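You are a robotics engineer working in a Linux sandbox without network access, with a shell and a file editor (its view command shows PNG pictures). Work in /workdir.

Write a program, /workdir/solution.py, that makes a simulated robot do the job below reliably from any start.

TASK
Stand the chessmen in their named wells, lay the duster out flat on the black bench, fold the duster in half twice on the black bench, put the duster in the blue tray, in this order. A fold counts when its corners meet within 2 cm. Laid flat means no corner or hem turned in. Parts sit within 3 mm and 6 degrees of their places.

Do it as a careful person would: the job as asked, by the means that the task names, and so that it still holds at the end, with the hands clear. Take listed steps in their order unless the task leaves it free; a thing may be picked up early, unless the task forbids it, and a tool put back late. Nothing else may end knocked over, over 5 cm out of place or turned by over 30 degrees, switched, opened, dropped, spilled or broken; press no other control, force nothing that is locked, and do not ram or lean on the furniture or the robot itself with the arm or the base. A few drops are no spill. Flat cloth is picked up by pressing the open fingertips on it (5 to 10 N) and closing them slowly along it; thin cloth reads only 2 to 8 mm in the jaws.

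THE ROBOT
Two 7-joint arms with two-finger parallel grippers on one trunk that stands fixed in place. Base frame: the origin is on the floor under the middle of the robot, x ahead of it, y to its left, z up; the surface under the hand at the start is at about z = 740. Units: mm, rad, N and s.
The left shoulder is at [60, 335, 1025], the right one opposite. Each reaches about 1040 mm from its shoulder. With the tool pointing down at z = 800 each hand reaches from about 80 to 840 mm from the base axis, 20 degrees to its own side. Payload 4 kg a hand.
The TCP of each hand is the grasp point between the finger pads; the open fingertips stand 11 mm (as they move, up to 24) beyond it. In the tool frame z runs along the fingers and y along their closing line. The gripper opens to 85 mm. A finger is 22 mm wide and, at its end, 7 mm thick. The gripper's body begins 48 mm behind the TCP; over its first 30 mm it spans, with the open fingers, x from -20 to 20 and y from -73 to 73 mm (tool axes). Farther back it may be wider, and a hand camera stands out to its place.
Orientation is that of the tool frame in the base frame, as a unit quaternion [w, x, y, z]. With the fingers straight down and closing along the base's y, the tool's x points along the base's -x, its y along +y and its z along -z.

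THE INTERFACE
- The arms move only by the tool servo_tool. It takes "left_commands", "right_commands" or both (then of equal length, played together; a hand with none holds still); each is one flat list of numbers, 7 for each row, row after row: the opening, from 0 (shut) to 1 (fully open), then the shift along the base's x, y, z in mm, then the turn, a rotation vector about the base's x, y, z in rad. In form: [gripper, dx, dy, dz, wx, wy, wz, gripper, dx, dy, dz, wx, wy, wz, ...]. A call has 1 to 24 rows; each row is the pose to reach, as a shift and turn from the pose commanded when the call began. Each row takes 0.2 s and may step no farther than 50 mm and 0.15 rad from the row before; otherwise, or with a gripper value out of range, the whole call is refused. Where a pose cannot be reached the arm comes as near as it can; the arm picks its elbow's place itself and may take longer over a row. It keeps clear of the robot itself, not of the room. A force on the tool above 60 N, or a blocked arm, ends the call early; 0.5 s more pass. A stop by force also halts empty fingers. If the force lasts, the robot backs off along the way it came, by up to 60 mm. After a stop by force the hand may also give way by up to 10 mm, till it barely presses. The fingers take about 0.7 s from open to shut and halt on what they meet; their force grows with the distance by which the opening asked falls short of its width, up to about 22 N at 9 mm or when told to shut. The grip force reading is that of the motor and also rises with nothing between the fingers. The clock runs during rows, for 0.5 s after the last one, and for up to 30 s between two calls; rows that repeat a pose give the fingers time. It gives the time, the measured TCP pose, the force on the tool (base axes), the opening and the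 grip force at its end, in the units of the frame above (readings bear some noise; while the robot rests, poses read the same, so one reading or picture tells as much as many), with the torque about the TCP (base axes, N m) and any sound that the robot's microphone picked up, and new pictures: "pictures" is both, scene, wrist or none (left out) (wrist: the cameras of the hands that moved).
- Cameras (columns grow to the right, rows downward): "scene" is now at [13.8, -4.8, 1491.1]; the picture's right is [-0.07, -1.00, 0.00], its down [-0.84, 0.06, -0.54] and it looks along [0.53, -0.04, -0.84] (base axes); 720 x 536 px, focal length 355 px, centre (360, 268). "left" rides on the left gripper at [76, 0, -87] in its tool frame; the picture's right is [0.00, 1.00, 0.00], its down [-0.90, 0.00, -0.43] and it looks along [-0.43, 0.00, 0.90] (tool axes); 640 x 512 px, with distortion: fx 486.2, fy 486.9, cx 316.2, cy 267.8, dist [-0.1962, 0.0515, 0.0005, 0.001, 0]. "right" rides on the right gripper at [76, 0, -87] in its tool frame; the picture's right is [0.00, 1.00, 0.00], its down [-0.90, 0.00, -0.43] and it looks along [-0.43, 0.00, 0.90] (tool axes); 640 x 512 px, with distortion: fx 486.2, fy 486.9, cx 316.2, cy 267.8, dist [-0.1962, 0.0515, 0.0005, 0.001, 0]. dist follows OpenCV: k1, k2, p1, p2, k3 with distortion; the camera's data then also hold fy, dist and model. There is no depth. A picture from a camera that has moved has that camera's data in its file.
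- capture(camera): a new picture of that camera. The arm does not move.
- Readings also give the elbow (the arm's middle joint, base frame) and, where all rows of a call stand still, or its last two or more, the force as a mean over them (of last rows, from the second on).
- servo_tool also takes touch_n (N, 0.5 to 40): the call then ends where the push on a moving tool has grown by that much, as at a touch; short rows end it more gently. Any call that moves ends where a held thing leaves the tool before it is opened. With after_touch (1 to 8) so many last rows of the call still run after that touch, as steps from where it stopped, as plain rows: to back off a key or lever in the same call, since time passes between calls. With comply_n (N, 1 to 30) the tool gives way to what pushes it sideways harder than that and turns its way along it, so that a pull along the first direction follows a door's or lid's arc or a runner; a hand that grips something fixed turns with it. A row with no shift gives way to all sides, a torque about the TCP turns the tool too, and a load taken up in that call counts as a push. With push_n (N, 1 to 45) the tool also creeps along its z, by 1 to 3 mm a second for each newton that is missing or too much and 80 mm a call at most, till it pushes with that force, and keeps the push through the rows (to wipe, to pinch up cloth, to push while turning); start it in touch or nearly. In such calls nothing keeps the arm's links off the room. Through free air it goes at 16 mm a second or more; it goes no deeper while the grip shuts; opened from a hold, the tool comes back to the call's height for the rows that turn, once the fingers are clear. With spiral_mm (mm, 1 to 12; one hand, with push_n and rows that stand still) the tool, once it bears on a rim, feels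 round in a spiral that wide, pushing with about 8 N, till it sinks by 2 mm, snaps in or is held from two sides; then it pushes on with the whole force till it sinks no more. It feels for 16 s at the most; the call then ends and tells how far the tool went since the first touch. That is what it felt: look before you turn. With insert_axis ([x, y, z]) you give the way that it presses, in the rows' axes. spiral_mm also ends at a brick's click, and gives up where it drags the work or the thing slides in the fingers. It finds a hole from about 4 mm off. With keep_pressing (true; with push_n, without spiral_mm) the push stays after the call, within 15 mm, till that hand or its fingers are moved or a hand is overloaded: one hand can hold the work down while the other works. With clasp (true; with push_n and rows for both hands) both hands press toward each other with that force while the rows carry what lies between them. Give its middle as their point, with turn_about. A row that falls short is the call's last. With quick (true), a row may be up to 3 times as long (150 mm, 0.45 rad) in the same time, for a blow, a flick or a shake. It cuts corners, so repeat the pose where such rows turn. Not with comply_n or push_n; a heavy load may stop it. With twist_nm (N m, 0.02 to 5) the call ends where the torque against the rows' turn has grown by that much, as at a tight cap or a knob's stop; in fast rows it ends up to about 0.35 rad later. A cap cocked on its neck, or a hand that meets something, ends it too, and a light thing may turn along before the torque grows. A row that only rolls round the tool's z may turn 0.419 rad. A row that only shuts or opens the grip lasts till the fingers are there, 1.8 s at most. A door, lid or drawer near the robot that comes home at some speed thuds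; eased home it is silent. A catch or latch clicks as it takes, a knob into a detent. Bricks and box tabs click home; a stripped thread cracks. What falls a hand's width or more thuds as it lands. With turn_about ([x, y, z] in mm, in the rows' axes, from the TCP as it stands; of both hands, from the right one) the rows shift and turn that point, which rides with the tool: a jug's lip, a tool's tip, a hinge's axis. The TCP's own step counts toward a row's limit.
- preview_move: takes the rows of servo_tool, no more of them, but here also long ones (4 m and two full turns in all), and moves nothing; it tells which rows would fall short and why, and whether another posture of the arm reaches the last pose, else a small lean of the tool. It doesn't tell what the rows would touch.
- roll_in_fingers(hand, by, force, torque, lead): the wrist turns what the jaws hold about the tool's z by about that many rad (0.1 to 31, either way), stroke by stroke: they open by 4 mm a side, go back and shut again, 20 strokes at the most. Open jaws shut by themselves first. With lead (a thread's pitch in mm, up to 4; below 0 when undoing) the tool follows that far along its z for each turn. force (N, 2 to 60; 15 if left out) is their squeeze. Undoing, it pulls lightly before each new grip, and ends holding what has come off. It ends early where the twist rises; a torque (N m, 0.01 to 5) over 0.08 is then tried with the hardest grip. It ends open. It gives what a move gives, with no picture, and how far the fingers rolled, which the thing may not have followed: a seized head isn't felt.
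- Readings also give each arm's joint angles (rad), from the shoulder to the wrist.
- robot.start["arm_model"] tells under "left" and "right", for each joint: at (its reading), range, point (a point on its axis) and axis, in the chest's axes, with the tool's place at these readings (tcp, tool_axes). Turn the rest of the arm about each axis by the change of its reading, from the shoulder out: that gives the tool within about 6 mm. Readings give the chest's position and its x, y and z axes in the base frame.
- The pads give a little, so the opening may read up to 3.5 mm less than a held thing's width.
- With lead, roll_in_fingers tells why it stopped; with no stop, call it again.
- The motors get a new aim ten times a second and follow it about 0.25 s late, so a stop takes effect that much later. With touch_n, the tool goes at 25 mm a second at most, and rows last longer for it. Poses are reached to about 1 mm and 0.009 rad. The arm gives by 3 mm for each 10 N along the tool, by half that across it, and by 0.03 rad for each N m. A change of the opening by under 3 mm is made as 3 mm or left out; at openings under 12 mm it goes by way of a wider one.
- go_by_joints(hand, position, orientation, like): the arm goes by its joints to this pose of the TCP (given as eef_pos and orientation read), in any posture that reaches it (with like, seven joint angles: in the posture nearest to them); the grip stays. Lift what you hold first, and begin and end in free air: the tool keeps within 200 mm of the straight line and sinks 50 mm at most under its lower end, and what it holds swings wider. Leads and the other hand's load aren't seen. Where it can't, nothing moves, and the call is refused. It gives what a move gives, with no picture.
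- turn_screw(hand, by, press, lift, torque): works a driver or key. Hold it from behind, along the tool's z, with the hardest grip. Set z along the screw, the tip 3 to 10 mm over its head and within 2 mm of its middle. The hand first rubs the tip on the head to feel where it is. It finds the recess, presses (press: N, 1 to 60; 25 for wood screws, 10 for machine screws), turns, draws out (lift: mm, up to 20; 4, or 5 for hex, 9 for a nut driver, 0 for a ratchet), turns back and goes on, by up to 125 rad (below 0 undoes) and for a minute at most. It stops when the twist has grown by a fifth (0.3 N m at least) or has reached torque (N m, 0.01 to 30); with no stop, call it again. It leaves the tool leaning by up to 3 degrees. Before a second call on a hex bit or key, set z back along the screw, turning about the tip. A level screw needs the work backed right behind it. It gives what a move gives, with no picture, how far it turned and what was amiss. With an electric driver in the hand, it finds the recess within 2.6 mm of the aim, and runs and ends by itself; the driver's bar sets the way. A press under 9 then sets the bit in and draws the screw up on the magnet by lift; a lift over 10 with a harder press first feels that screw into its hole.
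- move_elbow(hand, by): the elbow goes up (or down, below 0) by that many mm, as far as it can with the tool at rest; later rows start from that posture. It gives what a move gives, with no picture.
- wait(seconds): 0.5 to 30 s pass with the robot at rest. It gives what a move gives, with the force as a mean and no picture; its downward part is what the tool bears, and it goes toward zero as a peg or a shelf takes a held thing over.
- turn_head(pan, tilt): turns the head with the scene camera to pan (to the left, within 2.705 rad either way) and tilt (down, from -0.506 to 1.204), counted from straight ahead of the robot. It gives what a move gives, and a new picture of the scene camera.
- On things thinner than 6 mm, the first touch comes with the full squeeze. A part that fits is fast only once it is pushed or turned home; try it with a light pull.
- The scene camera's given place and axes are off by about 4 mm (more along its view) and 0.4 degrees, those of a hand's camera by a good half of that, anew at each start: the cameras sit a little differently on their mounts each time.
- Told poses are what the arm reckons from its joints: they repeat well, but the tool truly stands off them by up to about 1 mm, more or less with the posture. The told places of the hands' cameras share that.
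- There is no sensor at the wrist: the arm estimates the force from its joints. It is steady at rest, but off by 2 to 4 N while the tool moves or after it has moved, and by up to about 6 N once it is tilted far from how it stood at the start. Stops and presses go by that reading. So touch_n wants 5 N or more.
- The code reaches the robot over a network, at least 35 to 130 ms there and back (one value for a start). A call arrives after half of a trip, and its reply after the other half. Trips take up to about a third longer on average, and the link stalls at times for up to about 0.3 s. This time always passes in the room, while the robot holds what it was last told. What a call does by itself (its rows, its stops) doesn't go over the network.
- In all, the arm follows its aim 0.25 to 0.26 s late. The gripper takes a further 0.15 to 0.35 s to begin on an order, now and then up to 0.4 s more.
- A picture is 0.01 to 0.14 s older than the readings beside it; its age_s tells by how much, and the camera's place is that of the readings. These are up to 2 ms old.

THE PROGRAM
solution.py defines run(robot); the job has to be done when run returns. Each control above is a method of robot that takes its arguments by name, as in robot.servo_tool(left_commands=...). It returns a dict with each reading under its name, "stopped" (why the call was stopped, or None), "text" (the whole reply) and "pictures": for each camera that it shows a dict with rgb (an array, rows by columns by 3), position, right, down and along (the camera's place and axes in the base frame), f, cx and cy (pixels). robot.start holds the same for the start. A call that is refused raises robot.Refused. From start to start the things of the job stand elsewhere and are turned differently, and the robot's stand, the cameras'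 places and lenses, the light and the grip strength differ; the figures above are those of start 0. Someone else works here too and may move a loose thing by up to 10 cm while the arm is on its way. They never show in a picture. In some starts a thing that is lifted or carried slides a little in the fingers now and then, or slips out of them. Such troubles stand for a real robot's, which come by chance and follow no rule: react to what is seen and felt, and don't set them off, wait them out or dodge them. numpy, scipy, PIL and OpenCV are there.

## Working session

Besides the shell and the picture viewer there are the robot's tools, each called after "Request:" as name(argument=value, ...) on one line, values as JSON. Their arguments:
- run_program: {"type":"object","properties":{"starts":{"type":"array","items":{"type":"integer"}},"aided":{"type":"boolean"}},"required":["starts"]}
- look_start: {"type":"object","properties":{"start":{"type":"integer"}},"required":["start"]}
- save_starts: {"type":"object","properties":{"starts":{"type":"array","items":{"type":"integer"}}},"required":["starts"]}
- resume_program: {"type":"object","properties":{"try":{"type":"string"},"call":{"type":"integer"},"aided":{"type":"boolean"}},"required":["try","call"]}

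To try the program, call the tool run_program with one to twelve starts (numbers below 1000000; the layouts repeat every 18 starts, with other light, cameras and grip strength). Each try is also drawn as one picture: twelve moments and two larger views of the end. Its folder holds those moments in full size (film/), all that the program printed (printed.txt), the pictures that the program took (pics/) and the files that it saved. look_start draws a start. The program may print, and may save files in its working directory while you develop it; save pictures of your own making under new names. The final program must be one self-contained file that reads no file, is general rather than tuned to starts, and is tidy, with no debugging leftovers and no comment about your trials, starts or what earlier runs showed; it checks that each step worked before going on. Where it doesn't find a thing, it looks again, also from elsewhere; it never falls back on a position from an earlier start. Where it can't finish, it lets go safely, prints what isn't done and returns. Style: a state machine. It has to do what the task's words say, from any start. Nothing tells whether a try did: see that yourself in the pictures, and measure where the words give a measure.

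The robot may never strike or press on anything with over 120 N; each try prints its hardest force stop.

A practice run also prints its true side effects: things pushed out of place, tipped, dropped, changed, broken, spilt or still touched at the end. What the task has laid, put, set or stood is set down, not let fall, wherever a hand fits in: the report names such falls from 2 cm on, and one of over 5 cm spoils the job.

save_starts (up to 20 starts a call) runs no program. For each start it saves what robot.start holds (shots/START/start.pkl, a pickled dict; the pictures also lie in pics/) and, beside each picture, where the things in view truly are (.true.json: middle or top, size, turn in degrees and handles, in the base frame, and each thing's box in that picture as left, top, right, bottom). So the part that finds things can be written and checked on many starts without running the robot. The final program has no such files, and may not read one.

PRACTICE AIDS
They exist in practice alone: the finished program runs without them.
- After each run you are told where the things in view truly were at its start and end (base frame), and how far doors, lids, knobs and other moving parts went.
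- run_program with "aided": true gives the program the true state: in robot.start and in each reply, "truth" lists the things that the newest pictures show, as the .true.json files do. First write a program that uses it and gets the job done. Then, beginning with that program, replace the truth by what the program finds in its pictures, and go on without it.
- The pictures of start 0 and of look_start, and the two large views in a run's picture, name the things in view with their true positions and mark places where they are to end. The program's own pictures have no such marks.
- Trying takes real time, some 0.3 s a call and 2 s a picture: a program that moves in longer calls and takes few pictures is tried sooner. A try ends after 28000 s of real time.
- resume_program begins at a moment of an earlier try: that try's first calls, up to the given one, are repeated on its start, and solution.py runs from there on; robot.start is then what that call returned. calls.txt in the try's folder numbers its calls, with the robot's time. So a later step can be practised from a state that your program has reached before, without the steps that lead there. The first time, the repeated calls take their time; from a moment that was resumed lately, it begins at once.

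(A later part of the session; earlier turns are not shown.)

```bash
cd /workdir && cat src/a_head.py src/b_arm.py src/c_view.py
```

```text
"""Stand the chessmen in their wells, then lay out, fold and put away the duster.

Units are mm, rad and N, in the robot's base frame. The job is a state machine (class Job);
every state looks before it acts and checks its own result.
"""
import itertools

import cv2
import numpy as np
from scipy import ndimage
from scipy.optimize import least_squares, linear_sum_assignment
from scipy.spatial.transform import Rotation

UP = np.array([0.0, 0.0, 1.0])
BENCH_Z = 740.0


class Setback(Exception):
    """A step did not work; the state machine looks again and retries."""


# ---------------------------------------------------------------- geometry

def unit(v):
    v = np.asarray(v, float)
    return v / max(np.linalg.norm(v), 1e-9)


def wrap(angle, period=2 * np.pi):
    return (angle + period / 2) % period - period / 2


def heading(angle):
    return np.array([np.cos(angle), np.sin(angle)])


def bearing(v):
    return float(np.arctan2(v[1], v[0]))


def left_of(v):
    return np.array([-v[1], v[0]])


def at_height(xy, z):
    """Points in the plane, lifted to height z."""
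    xy = np.asarray(xy, float)[..., :2]
    return np.concatenate([xy, np.broadcast_to(z, xy.shape[:-1])[..., None]], -1)


def turn(rotvec):
    return Rotation.from_rotvec(rotvec).as_matrix()


def turn_z(angle):
    return turn([0.0, 0.0, angle])


def rotvec_of(matrix):
    return Rotation.from_matrix(matrix).as_rotvec()


TOOL_DOWN = np.diag([-1.0, 1.0, -1.0])


def tool_frame(yaw, lean=0.0):
    """Fingers down, the camera looking toward `yaw`; `lean` swings the fingers that way too."""
    return turn_z(yaw) @ TOOL_DOWN @ turn([0.0, -lean, 0.0])


def swing_and_yaw(frame):
    """Splits a tool frame into a swing away from straight down and a yaw."""
    axis = np.cross(-UP, frame[:, 2])
    swing = unit(axis) * np.arctan2(np.linalg.norm(axis), -frame[2, 2])
    return swing, bearing(-(turn(-swing) @ frame)[:, 0])


# ---------------------------------------------------------------- arms

FULL_OPENING = 85.0
UPPER_ARM, FOREARM, WRIST_TO_TCP = 421.0, 314.4, 309.5
ROWS_PER_CALL = 20


def fingertip_reach(opening):
    """How far the fingertips stand beyond the TCP at this opening."""
    return np.interp(opening, [0, 20, 43, 65, 85], [24.0, 23.6, 21.6, 17.5, 11.0])


class Arm:
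    """One arm: its readings, what it can reach, and straight paths for it."""

    def __init__(self, body, name):
        self.body, self.name = body, name
        self.side = 1 if name == 'left' else -1
        self.shoulder = np.array([60.0, 335.0 * self.side, 1025.0])
        self.grip = min(self.opening, FULL_OPENING)

    def reading(self, key):
        return np.array(self.body.readings[f'{self.name}_{key}'], float)

    @property
    def position(self):
        return self.reading('eef_pos')

    @property
    def frame(self):
        return Rotation.from_quat(np.roll(self.reading('orientation'), -1)).as_matrix()

    @property
    def opening(self):
        return float(self.reading('opening'))

    @property
    def roll(self):
        return np.pi - self.side * self.reading('joint angles')[6]

    def posture(self, position, frame):
        """With the elbow up: shoulder-to-wrist span, wrist bend, wrist roll (0..2 pi), and the
        upper arm's bearing and rise."""
        reach = np.asarray(position, float) - WRIST_TO_TCP * frame[:, 2] - self.shoulder
        span = np.linalg.norm(reach)
        cos_rise = (UPPER_ARM ** 2 + span ** 2 - FOREARM ** 2) / (2 * UPPER_ARM * span)
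        rise = np.arccos(np.clip(cos_rise, -1, 1)) + np.arcsin(reach[2] / span)
        elbow = UPPER_ARM * np.append(np.cos(rise) * unit(reach[:2]), np.sin(rise))
        forearm = unit(reach - elbow)
        hinge = unit(np.cross(forearm, frame[:, 2]))
        bend = np.arccos(np.clip(forearm @ frame[:, 2], -1, 1))
        roll = np.arctan2(-hinge @ frame[:, 0], hinge @ frame[:, 1]) % (2 * np.pi)
        return span, bend, roll, bearing(reach), rise

    def can_reach(self, position, frame):
        span, bend, roll, _, _ = self.posture(position, frame)
        return 256 < span < 718 and 0.25 < bend < 1.95 and abs(roll - np.pi) < 2.85

    def strain(self, position, frame):
        """Zero for an easy pose, one at the limit of a joint; an upright upper arm adds a little."""
        span, bend, roll, _, rise = self.posture(position, frame)
        return max(0, (span - 640) / 75, (330 - span) / 70, (bend - 1.6) / 0.35, (0.6 - bend) / 0.35,
                   (abs(roll - np.pi) - 1.9) / 0.8, min((rise - 1.25) / 0.35, 0.7))

    def links(self, position, frame):
        """Points along the arm and the hand, and at the camera, with the elbow up."""
        _, _, _, toward, rise = self.posture(position, frame)
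        elbow = self.shoulder + UPPER_ARM * np.append(np.cos(rise) * heading(toward), np.sin(rise))
        wrist, steps = position - WRIST_TO_TCP * frame[:, 2], np.linspace(0, 1, 9)[:, None]
        bumps = position + np.array([(50, 0, -105), (45, 0, -160), (0, 25, -70), (0, -25, -70)]) @ frame.T
        return np.concatenate([elbow + 0.5 * steps[::2] * (self.shoulder - elbow), elbow + steps * (wrist - elbow),
                               wrist + 0.7 * steps * (position - wrist), bumps])

    def straighten(self):
        """Brings the elbow back up if the arm has wound itself into an odd posture."""
        joints = self.reading('joint angles')
        span, bend, roll, toward, rise = self.posture(self.position, self.frame)
        if max(abs(joints[0] + self.side * toward), abs(joints[2]), abs(joints[4])) > 1.3:
            elbow = np.arccos(np.clip((span ** 2 - UPPER_ARM ** 2 - FOREARM ** 2) / (2 * UPPER_ARM * FOREARM), -1, 1))
            like = [-self.side * toward, np.pi / 2 - rise, 0, elbow, 0, bend, self.side * (np.pi - roll)]
            flog('straighten',self.name,joints,np.array(like)) #DBG
            self.body.call('go_by_joints', hand=self.name, position=self.position.tolist(),
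                           orientation=self.reading('orientation').tolist(), like=[float(q) for q in like])

    def path(self, waypoints, step=45.0, start=None):
        """Rows (grip, position, frame) through waypoints (position, frame), either may be None.

        The wrist turns the way round that keeps its last joint in range.
        """
        position, frame, roll = self.position if start is None else start, self.frame, self.roll
        swing, yaw = swing_and_yaw(frame)
        toward = bearing(position - WRIST_TO_TCP * frame[:, 2] - self.reading('elbow'))
        rows = []
        for goal, goal_frame in waypoints:
            goal = position if goal is None else np.asarray(goal, float)
            keep_frame = goal_frame is None
            goal_frame = frame if keep_frame else goal_frame
            goal_swing, goal_yaw = swing_and_yaw(goal_frame)
            _, _, goal_roll, goal_toward, _ = self.posture(goal, goal_frame)
            expected = 0.0 if keep_frame else goal_roll - roll + wrap(goal_toward - toward)
            yaw_change = expected + wrap(goal_yaw - yaw - expected)
            swing_change = np.linalg.norm(goal_swing - swing)
            count = int(np.ceil(max(np.linalg.norm(goal - position) / step,
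                                    (abs(yaw_change) + swing_change) / 0.14, 1)))
            for t in np.arange(1, count + 1) / count:
                between = turn(swing + t * (goal_swing - swing)) @ tool_frame(yaw + t * yaw_change)
                rows.append((self.grip, position + t * (goal - position), between))
            roll += yaw_change - wrap(goal_toward - toward)
            position, frame, swing, yaw, toward = goal, goal_frame, goal_swing, goal_yaw, goal_toward
        return rows

    def move(self, *waypoints, step=45.0, grip=None):
        if grip is not None:
            self.grip = grip
        self.body.play({self: self.path(waypoints, step)})

    def shift(self, by, step=45.0, **options):
        """A straight move relative to the commanded pose. Tells whether it was stopped."""
        count = int(np.clip(np.ceil(np.linalg.norm(by) / step), 1, 24))
        rows = [[self.grip / FULL_OPENING, *np.multiply(by, (k + 1) / count), 0, 0, 0]
                for k in range(count)]
        return self.body.servo({self: rows}, **options)

    def set_grip(self, opening, rows=1, **options):
        steps = np.linspace(self.grip, opening, rows + 1)[1:]
        self.grip = opening
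        self.body.servo({self: [[g / FULL_OPENING, 0, 0, 0, 0, 0, 0] for g in steps]}, **options)


class Body:
    """The robot: both arms, the head and the cameras."""

    def __init__(self, robot):
        self.robot = robot
        self.readings = dict(robot.start)
        self.left, self.right = Arm(self, 'left'), Arm(self, 'right')
        self.arms = (self.left, self.right)
        self.mount_errors = {}

    def call(self, control, **arguments):
        try:
            reply = getattr(self.robot, control)(**arguments)
        except self.robot.Refused as refusal:
            raise Setback(f'{control} was refused: {refusal}') from refusal
        self.readings.update(reply)
        trace(self,control,arguments) #DBG
        return reply

    def servo(self, rows_by_arm, **options):
        commands = {f'{arm.name}_commands': [float(v) for row in rows for v in row]
                    for arm, rows in rows_by_arm.items()}
        return bool(self.call('servo_tool', **commands, **options)['stopped'])

    def play(self, paths, tolerance=8.0):
        """Plays the arms' paths together, and raises a Setback if one does not get there."""
        count = max(len(path) for path in paths.values())
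        bases = {arm: (arm.position, arm.frame) for arm in paths}
        for first in range(0, count, ROWS_PER_CALL):
            rows = {arm: [] for arm in paths}
            for arm, path in paths.items():
                origin, origin_frame = bases[arm]
                for k in range(first, min(first + ROWS_PER_CALL, count)):
                    grip, position, frame = path[min(k, len(path) - 1)]
                    rows[arm].append([grip / FULL_OPENING, *(position - origin),
                                      *rotvec_of(frame @ origin_frame.T)])
                arm.grip, bases[arm] = grip, (position, frame)
            stopped = self.servo(rows)
            for arm, (position, frame) in bases.items():
                if (np.linalg.norm(arm.position - position) > tolerance
                        or np.linalg.norm(rotvec_of(frame @ arm.frame.T)) > 0.08):
                    why = self.readings['stopped'] if stopped else 'out of reach'
                    flog('short',arm.name,arm.position,position,rotvec_of(frame @ arm.frame.T)*57,arm.reading('joint angles'),self.readings['stopped']) #DBG
                    raise Setback(f'the {arm.name} hand did not arrive: {why}')

    def gap_between(self, poses):
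        """How near the middle lines of the two arms come, given a pose for each."""
        left, right = (arm.links(*poses[arm]) for arm in self.arms)
        return np.linalg.norm(left[:, None] - right, axis=2).min()

    def move_both(self, left_waypoints, right_waypoints, step=45.0):
        self.play({self.left: self.left.path(left_waypoints, step),
                   self.right: self.right.path(right_waypoints, step)})

    def look(self, camera):
        picture = self.call('capture', camera=camera)['pictures'][camera]
        return View(picture, self.mount_errors.get(camera))

    def aim_head(self, point):
        """Turns the head toward a point and returns its view."""
        pan = bearing(point)
        tilt = min(np.arctan2(1490.0 - point[2], np.hypot(point[0], point[1])), 1.2)
        return View(self.call('turn_head', pan=pan, tilt=float(tilt))['pictures']['scene'])


# ---------------------------------------------------------------- pictures

class View:
    """A picture without lens distortion, and its pinhole camera."""

    def __init__(self, picture, mount_error=None):
        self.rgb = np.ascontiguousarray(picture['rgb'])
        self.valid = np.ones(self.rgb.shape[:2], bool)
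        self.f = float(picture['f'])
        self.centre = np.array([picture['cx'], picture['cy']], float)
        if 'dist' in picture:
            self._undistort(picture)
        axes = np.array([picture[k] for k in ('right', 'down', 'along')], float).T
        self.told = np.array(picture['position'], float), Rotation.from_matrix(axes).as_matrix()
        self.correct(np.zeros(6) if mount_error is None else mount_error)

    def _undistort(self, picture, border=45):
        height, width = self.valid.shape
        lens = np.array([[self.f, 0, self.centre[0]],
                         [0, picture.get('fy', self.f), self.centre[1]], [0, 0, 1]])
        self.centre = self.centre + border
        pinhole = np.array([[self.f, 0, self.centre[0]], [0, self.f, self.centre[1]], [0, 0, 1]])
        u, v = cv2.initUndistortRectifyMap(lens, np.array(picture['dist'], float), None, pinhole,
                                           (width + 2 * border, height + 2 * border), cv2.CV_32FC1)
        self.rgb = cv2.remap(self.rgb, u, v, cv2.INTER_LINEAR, borderMode=cv2.BORDER_REPLICATE)
        self.valid = (u > 1) & (u < width - 2) & (v > 1) & (v < height - 2)

    def correct(self, mount_error):
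        """Applies the camera's mounting error: a shift and a turn in its own axes."""
        position, axes = self.told
        self.position = position + axes @ mount_error[:3]
        self.axes = axes @ turn(mount_error[3:])

    def project(self, points):
        local = (np.asarray(points, float) - self.position) @ self.axes
        return self.centre + self.f * local[..., :2] / np.maximum(local[..., 2:], 1.0)

    def rays(self, pixels):
        return at_height((np.asarray(pixels, float) - self.centre) / self.f, 1.0) @ self.axes.T

    def on_plane(self, pixels, z):
        rays = self.rays(pixels)
        return self.position + rays * (z - self.position[2]) / np.minimum(rays[..., 2:], -1e-3)

    def sample(self, image, points):
        """The image's values where these points appear; zero outside the picture."""
        pixels = self.project(points).astype(np.float32)
        return pick(image, pixels)

    def sees(self, points):
        return self.sample(self.valid, points) > 0.99


def pick(image, pixels):
    """Bilinear samples of an image at an array of pixel positions."""
    image = np.asarray(image, np.float32)
    flat = np.asarray(pixels, np.float32).reshape(-1, 2)
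    width = 1024
    padded = np.resize(flat, (-(-max(len(flat), 1) // width), width, 2))
    values = cv2.remap(image, padded, None, cv2.INTER_LINEAR).reshape(-1, *image.shape[2:])
    return values[:len(flat)].reshape(np.shape(pixels)[:-1] + image.shape[2:])
```

```bash
cd /workdir && cat src/m_clothjob.py
```

```text
# ---------------------------------------------------------------- handling the duster

PRESS = 7.0
SCAN_HEIGHT, SCAN_RADIUS = 440.0, 95.0
CAMERA_TILT = 0.445
UPRIGHT = np.zeros(3)


class Hold:
    """Where and how a hand pinches the duster."""

    def __init__(self, arm, place, body, opening, pleat=None):
        self.arm, self.place, self.opening = arm, np.array(place, float), opening
        self.body = body          # the way from the fingers into the cloth
        self.pleat = body if pleat is None else pleat
        self.yaw = bearing(self.pleat)
        self.turn = 0.0           # how far the hand turns before it lets go

    def pose(self, rise=0.0):
        """The hand over the hold; far out it leans, in the way that keeps both fingertips level."""
        for lean in (0, 0.1, -0.1, 0.2, -0.2, 0.3, -0.3):
            frame = tool_frame(self.yaw, lean)
            position = at_height(self.place, BENCH_Z + 11 * abs(lean)) - fingertip_reach(self.opening) * frame[:, 2]
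            if np.linalg.norm(position + 110 * UP - WRIST_TO_TCP * frame[:, 2] - self.arm.shoulder) < 712:
                break
        return position + rise * UP, frame

    def giving_way(self, middle):
        """The shift during the pinch that keeps the inner finger as far from `middle` as it was."""
        toward = unit(middle - self.place)
        room = max(np.linalg.norm(middle - self.place) - 62, 0)
        return toward * min(abs(toward @ left_of(self.pleat)) * self.opening / 2, room)


def fingertip_pose(arm, tip, frame):
    """The shut hand's pose with its fingertips at `tip`, leaning from `frame` only as far as reach demands."""
    axis = np.cross(-UP, at_height(unit(tip[:2] - arm.shoulder[:2]), 0))
    for swing in itertools.chain([0], *((a, -a) for a in np.radians(np.arange(2, 62, 2)))):
        leaning = turn(swing * axis) @ frame
        position = tip - fingertip_reach(0) * leaning[:, 2]
        if 280 < np.linalg.norm(position - WRIST_TO_TCP * leaning[:, 2] - arm.shoulder) < 695:
            break
    return position, leaning


class Carry:
    """One hold, or two (left, right) that are moved like the ends of a bar.

    A station is the bar's middle, the fingertips' height over the bench, the share of the
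    bar's swing and of the hands' turns that is done, and the hands' lean.
    """

    def __init__(self, holds, swing=0.0):
        self.holds, self.swing = holds, swing
        self.arms = [hold.arm for hold in holds]
        self.width = np.linalg.norm(holds[0].place - holds[-1].place)

    @property
    def middle(self):
        return (self.holds[0].place + self.holds[-1].place) / 2

    def bar(self, share=1.0):
        return heading(bearing(self.holds[0].place - self.holds[-1].place) + share * self.swing)

    def poses(self, hold, stations):
        end = self.width / 2 * (1 if hold is self.holds[0] else -1)
        return [fingertip_pose(hold.arm, at_height(middle + end * self.bar(share), BENCH_Z + rise),
                               turn(lean) @ tool_frame(hold.yaw + share * hold.turn))
                for middle, rise, share, lean in stations]

    def ways(self, stations):
        return {hold.arm: self.poses(hold, stations) for hold in self.holds}

    def rising(self, goal, rise):
        """Stations that lift what is held and bring it over a place."""
        return [(self.middle + gone * (goal - self.middle), 30 + climbed * (rise - 30), gone, UPRIGHT)
                for climbed, gone in ((0.5, 0), (0.8, 0.15), (0.95, 0.4), (1, 0.7), (1, 1))]


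def find_front_edge(view):
    """The x of the bench's front edge: its lit top begins behind its shaded face."""
    plan = Plan((170, -240), (450, 240), 2.0)
    shade = np.log(np.median(plan.of(view, view.rgb[..., 2]), 1) + 5)
    return plan.points[ndimage.gaussian_filter1d(shade, 1.5, order=1).argmax(), 0, 0] + 8


class Handling(Workplace):
    """Ways to look at the duster, to pinch it, to carry it and to let it go."""

    def __init__(self, robot):
        super().__init__(robot)
        self.front = self.lane = self.shape = None

    def find_tray(self):
        """Measures the tray, and with it the right hand camera's mounting."""
        arm, views = self.right, []
        view = self.body.aim_head((480, -250, BENCH_Z))
        tray, self.front = search_tray(view), find_front_edge(view)
        if tray is None:
            raise Setback('the tray is not to be seen')
        self.body.mount_errors.pop('right', None)
        self.tray, arm.grip = tray, FULL_OPENING
        for roll, distance in ((0.9, 340), (2.4, 270), (3.9, 340), (5.4, 270)):
            yaws = bearing(tray.centre - arm.shoulder[:2]) + roll + np.array([0, 0.3, -0.3, 0.6, -0.6])
            poses = self.look_poses(arm, tray.place((0, 0)), distance, 0.2, yaws, lean=-0.2)
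            if poses:
                self.travel(arm, *poses[0][1:])
                view = self.body.look('right')
                seen = PlateView(Tray, view, fingers_in(view, arm))
                found = seen.fit(search_tray(view) or tray, (14, 7, 4, 2, 1.5), free_height=3)
                flog('tray view',found.pose,found.support,len(seen.which)) #DBG
                if found.support > 0.6:
                    if np.linalg.norm(found.centre - tray.centre) > 20:
                        views = []
                    self.tray = tray = found
                    views.append(seen)
        if len(views) < 3:
            raise Setback('the tray could not be measured')
        self.body.mount_errors['right'], self.tray, gap = calibrate_camera(views, tray)
        flog('tray',self.body.mount_errors['right'][:3],np.degrees(self.body.mount_errors['right'][3:])*10,self.tray.pose,gap,'front',self.front) #DBG

    def choose_lane(self):
        """Finds a clear place for the flat duster, with a run-up behind it."""
        front = self.front
        square = Plan((-SIDE / 2, -SIDE / 2), (SIDE / 2 + 1, SIDE / 2 + 1), SIDE / 10).points.reshape(-1, 2)
        run_up = Plan((SIDE / 2, -SIDE / 2), (330, SIDE / 2 + 1), SIDE / 10).points.reshape(-1, 2)
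        best = (np.inf, None)
        for pose in itertools.product(front + np.arange(190, 275, 14), np.arange(-250, 100, 10),
                                      np.radians([-15, -8, 0, 8])):
            lane = Plate(*pose)
            lying, swept = lane.place(square, BENCH_Z), lane.place(run_up, BENCH_Z)
            gaps = [self.tray.distance(lying).min() * 1.5, self.stand.distance(lying).min(),
                    self.stand.distance(swept).min() + 15, (lying[:, 0].min() - front) * 1.5]
            cost = np.sum(np.exp(-np.array(gaps) / 25)) + (abs(pose[1] + 40) + 4 * abs(pose[0] - 470)) / 2000 + abs(pose[2]) / 3
            if cost < best[0]:
                best = (cost, lane)
        self.lane = lane = best[1]
        lane.front, lane.back = (front - lane.centre[0]) - abs(np.tan(lane.yaw)) * SIDE / 2, 330.0
        if self.leaflet:
            local = lane.local(self.leaflet.points)
            lane.back = min([lane.back, *local[np.abs(local[:, 1]) < SIDE / 2 + 15, 0] - 20])
        flog('lane',lane.pose,np.degrees(lane.yaw),lane.front,lane.back,best[0]) #DBG

    def spot_duster(self):
        """The duster's rough place, by the head camera."""
        view = self.body.aim_head((480, -80, BENCH_Z))
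        found = blobs(yellow_mask(view), 150)
        if not found:
            raise Setback('the duster is not to be seen')
        places = view.on_plane(found[0], BENCH_Z + 10)[:, :2]
        return (places.min(0) + places.max(0)) / 2

    def stand_by(self, arm):
        """The pose where a hand waits, clear of the duster and of the other hand's view."""
        position = np.array([450.0, -70.0 + 450.0 * arm.side, 1000.0])
        return position, tool_frame(bearing(arm.shoulder - position), -0.2)

    def scan(self, centre):
        """Looks down on the duster from four places with a hand camera."""
        options = []
        for arm, yaw in itertools.product(self.body.arms, np.arange(24) * np.pi / 12):
            poses = []
            for corner in range(4):
                aside = at_height(SCAN_RADIUS * heading(yaw + np.pi / 4 + corner * np.pi / 2), 0)
                frame = turn(np.cross(UP, aside) / SCAN_HEIGHT) @ tool_frame(yaw + 0.12 * (corner - 1.5), -CAMERA_TILT)
                eye = at_height(centre + 38 * heading(yaw), BENCH_Z + SCAN_HEIGHT) + aside
                poses.append((eye - frame @ CAMERA_IN_TOOL, frame))
            cost = max(arm.strain(*pose) for pose in poses) + 0.05 * self.effort(arm, *poses[0])
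            cost += 0.15 * abs(np.cos(2 * yaw))
            options.append((cost + 10 * (arm.name not in self.body.mount_errors), arm, poses))
        cost, arm, poses = min(options, key=lambda option: option[0])
        other = self.left if arm is self.right else self.right
        flog('scan by',arm.name,cost) #DBG
        arm.grip = FULL_OPENING
        away = other.path([self.stand_by(other)])
        self.body.play({arm: arm.path([(None, None)] * min(len(away) - 1, 3) + poses[:1]), other: away})
        other.straighten()
        views, hidden = [], []
        for pose in poses:
            if views:
                arm.move(pose)
            views.append(self.body.look(arm.name))
            hidden.append(fingers_in(views[-1], arm))
        arm.straighten()
        self.shape = Shape(views, hidden, centre)
        dump(self, views, hidden, centre) #DBG
        return self.shape

    def hand_risk(self, arm, poses, obstacles):
        """How hard it is for an arm to pass through these poses; infinite if it cannot."""
        rolls = [arm.posture(*pose)[2] for pose in poses]
        strain = max(arm.strain(*pose) for pose in poses)
        if strain > 1.05 or np.abs(np.diff(rolls)).max() > 2:
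            return np.inf
        gap = min(hand_clearance(*pose, 40, obstacles) for pose in poses)
        return np.inf if gap < 6 else 1.5 * strain ** 2 + 3 / gap

    def arrange(self, carry, stations, turns):
        """Gives each hand its best yaw and turn (cost, angle) for the stations; tells the cost."""
        obstacles, choices = self.obstacles(), []
        for hold, options in zip(carry.holds, turns):
            choices.append([])
            for hold.yaw in bearing(hold.pleat) + np.array([0, np.pi]):
                if hold.place[0] < self.front + 32 or hand_clearance(*hold.pose(), hold.opening, obstacles) < 7:
                    continue
                for cost, hold.turn in options:
                    poses = [hold.pose(), hold.pose(110), *carry.poses(hold, stations)]
                    cost += self.hand_risk(hold.arm, poses, obstacles)
                    if cost < np.inf:
                        choices[-1].append((cost, hold.yaw, hold.turn, poses))
                        break
        best = (np.inf, ())
        for choice in itertools.product(*choices):
            cost = sum(option[0] for option in choice)
            if len(choice) > 1 and cost < best[0]:
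                gap = min(self.body.gap_between(dict(zip(carry.arms, pair)))
                          for pair in zip(choice[0][3], choice[1][3]))
                cost += np.inf if gap < 104 else max(150 - gap, 0) / 30
            best = min(best, (cost, choice), key=lambda option: option[0])
        for hold, (_, yaw, angle, _) in zip(carry.holds, best[1]):
            hold.yaw, hold.turn = yaw, angle
        return best[0]

    def glide(self, ways, step=30.0):
        """Moves the hands in step through their waypoints (position, frame)."""
        paths = {arm: [(arm.grip, arm.position, arm.frame)] for arm in ways}
        for goals in zip(*ways.values()):
            legs = [(path, goal - path[-1][1], rotvec_of(frame @ path[-1][2].T))
                    for path, (goal, frame) in zip(paths.values(), goals)]
            count = int(np.ceil(max(max(np.linalg.norm(shift) / step, np.linalg.norm(rotvec) / 0.13, 1)
                                    for _, shift, rotvec in legs)))
            for path, shift, rotvec in legs:
                grip, position, frame = path[-1]
                path += [(grip, position + t * shift, turn(t * rotvec) @ frame)
                         for t in np.arange(1, count + 1) / count]
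        self.body.play({arm: path[1:] for arm, path in paths.items()}, tolerance=12)

    def lift(self, arms, by, step=30.0):
        self.glide({arm: [(arm.position + by * UP, arm.frame)] for arm in arms}, step)

    def press(self, holds, force=PRESS):
        self.body.servo({h.arm: [[h.arm.grip / FULL_OPENING, 0, 0, 0, 0, 0, 0]] * 8 for h in holds},
                        push_n=force)

    def hover(self, holds):
        """Brings the open hands over their holds, the nearer one first."""
        for arm in self.body.arms:
            if all(hold.arm is not arm for hold in holds):
                arm.move(self.stand_by(arm))
        for hold in sorted(holds, key=lambda h: np.linalg.norm(h.arm.position[:2] - h.place)):
            hold.arm.grip = hold.opening
            self.travel(hold.arm, *hold.pose(110))

    def pinch(self, holds, middle):
        """Presses the open fingertips on the cloth and closes them along it.

        Meanwhile each hand gives way toward `middle`, so that two do not pull at each other.
        """
        for hold in holds:
            hold.arm.grip = hold.opening
        self.glide({h.arm: [h.pose(35)] for h in holds})
        self.glide({h.arm: [h.pose(6)] for h in holds}, 10)
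        self.press(holds)
        count, rows = int(max(hold.opening for hold in holds) / 9), {}
        for hold in holds:
            openings, way = [*np.linspace(hold.opening, 14, count)[1:], 0], hold.giving_way(middle)
            rows[hold.arm] = [[o / FULL_OPENING, *way * (1 - o / hold.opening), 0, 0, 0, 0] for o in openings]
            hold.arm.grip = 0.0
        self.body.servo(rows, push_n=PRESS)
        self.body.servo({h.arm: [[0, 0, 0, rise, 0, 0, 0] for rise in (6, 14, 22, 30)] for h in holds})
        for h in holds: flog('  pinched',h.arm.name,h.place,h.opening,h.arm.opening) #DBG

    def take_up(self, holds):
        """Pinches at all the holds, deeper in the cloth where it fails."""
        self.hover(holds)
        missing, middle = holds, np.mean([hold.place for hold in holds], 0)
        for _ in range(3):
            self.pinch(missing, middle)
            missing = [hold for hold in holds if hold.arm.opening < 1.4]
            if not missing:
                for hold in holds:
                    hold.place = hold.place + hold.giving_way(middle)
                return
            for hold in missing:
                hold.place, hold.opening = hold.place + 6 * hold.body, hold.opening + 7
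                hold.arm.set_grip(hold.opening)
        raise Setback('the duster could not be pinched')

    def check_grip(self, carry):
        if min(arm.opening for arm in carry.arms) < 0.9:
            raise Setback('the duster slipped from the fingers')

    def tension(self):
        bar = unit(self.left.position - self.right.position)
        return (self.right.reading('contact_force') - self.left.reading('contact_force')) @ bar / 2

    def stretch(self, carry, widest):
        """Draws the hands apart, step by step, until the cloth between them is just taut."""
        for _ in range(30):
            apart = self.left.position - self.right.position
            carry.width, tension = np.linalg.norm(apart), self.tension()
            if tension > 3.2 or carry.width > widest:
                break
            self.body.servo({arm: [[0, *3 * arm.side * unit(apart), 0, 0, 0]] for arm in carry.arms})
            self.check_grip(carry)
        flog('  stretched',carry.width,tension,self.left.opening,self.right.opening) #DBG
        carry.width -= max(tension - 2.5, 0)

    def shake(self, carry):
        swing = at_height(45 * left_of(carry.bar()), 0)
        rows = [[0, *(k * swing), 0, 0, 0] for k in (1, 1, -1, -1, 1, 1, -1, -1, 0, 0, 0, 0, 0)]
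        self.body.servo({arm: rows for arm in carry.arms}, quick=True)

    def unpinch(self, holds, forward):
        """Presses the fingertips down and opens them, which spreads the pleat again.

        The hands move on meanwhile, `forward` and apart, so that the cloth stays taut.
        """
        self.press(holds, 5.0)
        middle, rows = np.mean([hold.arm.position[:2] for hold in holds], 0), {}
        for hold in holds:
            ways = np.array([forward, unit(hold.arm.position[:2] - middle)])
            shares = np.abs(ways @ hold.arm.frame[:2, 1])
            hold.arm.grip = hold.opening
            steps = [(o, shares * o / 2) for o in np.linspace(14, hold.opening, 4)]
            steps += [(hold.opening, shares * hold.opening / 2 + further) for further in ((7, 2), (14, 4), (21, 6))]
            rows[hold.arm] = [[o / FULL_OPENING, *gone @ ways, 0, 0, 0, 0] for o, gone in steps]
        self.body.servo(rows, push_n=5.0)
        self.body.servo({h.arm: [[h.arm.grip / FULL_OPENING, 0, 0, rise, 0, 0, 0]
                                 for rise in (10, 25, 60, 100, 140)] for h in holds})


class Cloth(Handling):
    """States that lay out, fold and put away the duster."""

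    def __init__(self, robot):
        super().__init__(robot)
        self.last_area = 0.0

    @staticmethod
    def hold_at(arm, spot, hem=None):
        """A pinch near a spot. Its pleat runs along the `hem` that the hands share, else into the cloth."""
        if hem is None:
            inset, opening = (40, 56) if spot.is_tip else (16, 46)
            return Hold(arm, spot.place + inset * spot.inward, spot.inward, opening)
        across = left_of(hem) * np.sign(left_of(hem) @ spot.inward)
        return Hold(arm, spot.place + 31 * across + 16 * spot.is_tip * hem, spot.inward, 44, hem)

    def pair_cost(self, a, b, corners):
        """Low for two spots, `b` counter-clockwise from `a`, that are likely to lie on one hem."""
        shape, length, along = self.shape, np.linalg.norm(b.place - a.place), unit(b.place - a.place)
        if length < 120:
            return np.inf
        cost = sum(min(spot.doubt, 3.5 + 0.3 * spot.doubt) for spot in (a, b))
        if shape.joined(a, b):
            cost += (2 + 2 * (shape.area > 0.85 * SIDE ** 2)) * (2 - a.is_tip - b.is_tip) - length / 45
        elif a.is_tip and b.is_tip and not shape.joined(b, a):
            facing = min(a.inward @ along, -b.inward @ along)
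            cost += 4 - min(length, SIDE) / 70 + 20 * max(facing - 0.8, 0) + 8 * (length > SIDE + 12)
        elif not (a.is_tip or b.is_tip) and any(shape.joined(a, c) and shape.joined(c, b) for c in corners):
            cost += 10 - length / 70
        else:
            return np.inf
        if shape.area > 0.7 * SIDE ** 2:
            as_before = abs(along @ self.lane.axes[:, 1]) > 0.7 and shape.area < self.last_area + 0.02 * SIDE ** 2
            cost += shape.folds_facing(along) / 40 + 6 * as_before
        return cost

    def laying(self, trail, length):
        """Stations that drag the hanging duster down onto the lane, or in over the bench's front edge."""
        lane = self.lane
        if trail > 0:
            end = max(SIDE / 2 + 18 - length, lane.front + 95)
            start = min(end + length + 145, lane.back)
            profile = [(start, length + 45), (start - 10, length - 10), (start - 110, length - 75),
                       (end + 100, 45), (end - 12, 22), (end, 4)]
        else:
            edge = lane.front
            end = np.clip(edge + length + 25, SIDE / 2 - 62, max(650 - lane.centre[0], SIDE / 2 - 62))
            profile = [(edge - 35, length + 45), (edge - 35, 100), (edge + 30, 45), (end - 50, 28),
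                       (end + 12, 22), (end, 4)]
        return [(lane.place((along, 0), BENCH_Z)[:2], rise, 1, UPRIGHT) for along, rise in profile]

    def plan_spread(self, spots, arms, trail=None):
        """Cost, carry and stations for hanging the duster by one or two spots and laying it out."""
        a, b = spots[0], spots[-1]
        hems = [a.hems[1], b.hems[0]] if self.shape.joined(a, b) else [None, None]
        holds = sorted(map(self.hold_at, arms, spots, hems), key=lambda hold: -hold.arm.side)
        carry, (forward, across) = Carry(holds), self.lane.axes.T
        if len(holds) > 1:
            carry.swing = wrap(bearing(across) - bearing(carry.bar(0)))
            ahead = -left_of(carry.bar(0))
            sides = [hold.body @ ahead for hold in holds]
            trail = np.sign(sum(sides) + 0.004 * (self.shape.centre - carry.middle) @ ahead)
            tips = {arm: spot.is_tip for arm, spot in zip(arms, spots)}
            goals = [forward * (np.sign(side) if abs(side) > 0.3 else trail) - across * hold.arm.side * tips[hold.arm]
                     for hold, side in zip(holds, sides)]
            angles = [carry.swing if hems[0] is not None else wrap(bearing(goal) - hold.yaw)
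                      for goal, hold in zip(goals, holds)]
        else:
            angles = [wrap(bearing(forward * trail) - holds[0].yaw)]
        turns = [[(2 * abs(angle) * (1 - share), angle * share) for share in (1, 0.75, 0.5, 0.25)] for angle in angles]
        by_corners = len(spots) > 1 and all(spot.is_tip and spot.doubt < 6 for spot in spots)
        length = 255 if by_corners else 310 if len(spots) > 1 else 350
        rising = carry.rising(self.lane.place((120 if trail > 0 else -100, 0), BENCH_Z)[:2], length + 70)
        laying = self.laying(trail, length)
        return self.arrange(carry, rising + laying, turns) + 0.8 * (trail > 0), carry, rising, laying

    def best_spread(self):
        tips, best = self.shape.tips()[:7], (np.inf,)
        corners = [tip for tip in tips if tip.doubt < 4]
        options = [(14 + min(tip.doubt, 3.5 + 0.3 * tip.doubt) + 15 * max(self.shape.area / SIDE ** 2 - 0.45, 0),
                    [tip], [arm], trail) for tip in tips[:4] for arm in self.body.arms for trail in (-1, 1)]
        for a, b in itertools.permutations(tips + self.shape.hems(), 2):
            cost = self.pair_cost(a, b, corners)
            options += [(cost, [a, b], arms, None) for arms in (self.body.arms, self.body.arms[::-1])
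                        if cost < np.inf and arms[0].side * unit(a.place - b.place) @ self.lane.axes[:, 1] > -0.45]
        for count, (cost, *option) in enumerate(sorted(options, key=lambda option: option[0])):
            if cost + 1 >= best[0]:
                break
            if count > 60 and len(option[0]) > 1 and not all(spot.is_tip for spot in option[0]) and count % 5:
                continue
            extra, *plan = self.plan_spread(*option)
            if cost + extra < best[0]:
                best = (cost + extra, *plan)
                self.note=''.join('c' if p.is_tip else 'h' for p in option[0])+('-' if plan[2][0][0][0]<plan[2][-1][0][0] else '+'); self.note=self.note.upper() if self.shape.joined(option[0][0],option[0][-1]) else self.note; said=(cost,extra,self.note,*[(p.place.round().tolist(),round(p.doubt,1)) for p in option[0]]) #DBG
        if best[0] == np.inf:
            raise Setback('the duster is out of reach')
        flog(' spread',*said) #DBG
        return best[1:]

    def spread(self):
        """Hangs the duster by the best spots that show, and drags it out over the lane."""
        carry, rising, laying = self.best_spread()
        self.last_area = self.shape.area
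        self.take_up(carry.holds)
        carry.width = np.linalg.norm(carry.holds[0].place - carry.holds[-1].place)
        self.glide(carry.ways(rising), 40)
        self.check_grip(carry)
        if len(carry.holds) > 1:
            self.stretch(carry, 300)
            self.glide(carry.ways(rising[-1:]))
        self.shake(carry)
        self.glide(carry.ways(laying), 28)
        self.unpinch(carry.holds, unit(laying[-1][0] - laying[0][0]))
        self.note+=f'{carry.width:.0f}' #DBG

    def plan_fold(self, ends, arms, opening, goal, travel, lean):
        """Cost, carry and stations for lifting the duster by a crease and laying it down doubled."""
        holds = [Hold(arm, end + 17 * unit(other - end), unit(other - end), opening)
                 for arm, end, other in zip(arms, ends, ends[::-1])]
        carry, length = Carry(holds), SIDE / 2 - opening / 2
        carry.swing = wrap(bearing(left_of(travel)) - bearing(carry.bar(0)), np.pi)
        end, axis = goal + (SIDE / 4 - opening / 2) * travel, at_height(lean * left_of(travel), 0)
        profile = [(length + 62, length + 25, 0), (length + 32, length - 10, 0.1), (length - 38, length - 62, 0.5),
                   (28, 28, 0.9), (0, 9, 1)]
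        laying = [(end - back * travel, rise, 1, share * axis) for back, rise, share in profile]
        rising = [(carry.middle, rise, 0, UPRIGHT) for rise in (70, length + 30)]
        rising += [(carry.middle + gone * (laying[0][0] - carry.middle), length + 30, gone, UPRIGHT) for gone in (0.5, 1)]
        leaving = [(end + ahead * travel, rise, 1, axis) for ahead, rise in ((opening * 0.7, 14), (opening + 5, 50))]
        cost = self.arrange(carry, rising + laying + leaving, [[(0, carry.swing)]] * 2)
        return cost + 0.5 * abs(carry.swing), carry, rising, laying, leaving

    def fold(self, count):
        """Folds the duster in half for the first or the second time."""
        corners = self.shape.corners()
        middles = (corners + np.roll(corners, -1, 0)) / 2
        creases = sorted((middles[0::2], middles[1::2]), key=lambda ends: np.linalg.norm(ends[0] - ends[1]))
        forward, across = self.lane.axes.T
        if count == 1:
            opening, ways = 44, [(0, self.lane.centre, forward), (1.5, self.lane.centre, across)]
        else:
            creases, opening = creases[:1], 70
            goal = np.array([self.tray.centre[0], self.lane.centre[1]])
            ways = [(0, goal, np.array([0.0, -1.0])), (3, self.lane.centre, forward)]
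        best = (np.inf,)
        for ends, order, (extra, goal, travel), lean in itertools.product(creases, (1, -1), ways, (0.5, 0.3, 0.1)):
            cost, *plan = self.plan_fold(ends[::order], self.body.arms, opening, goal, travel, lean)
            cost += extra + 2 * (0.5 - lean)
            if cost < best[0]:
                best = (cost, travel, *plan)
                said=(cost,travel,lean,plan[0].swing) #DBG
        if best[0] == np.inf:
            raise Setback('the duster cannot be folded where it lies')
        flog(' fix fold',*said) #DBG
        _, self.travel_way, carry, rising, laying, leaving = best
        self.take_up(carry.holds)
        self.glide(carry.ways(rising), 25)
        self.check_grip(carry)
        self.glide(carry.ways(laying), 20)
        for arm in carry.arms:
            arm.grip = 8 + 8 * count
        self.body.servo({arm: [[arm.grip / FULL_OPENING, 0, 0, 0, 0, 0, 0]] * 2 for arm in carry.arms})
        self.glide(carry.ways(leaving), 14)
        self.glide(carry.ways([(leaving[-1][0], 170, 1, UPRIGHT)]), 40)
```

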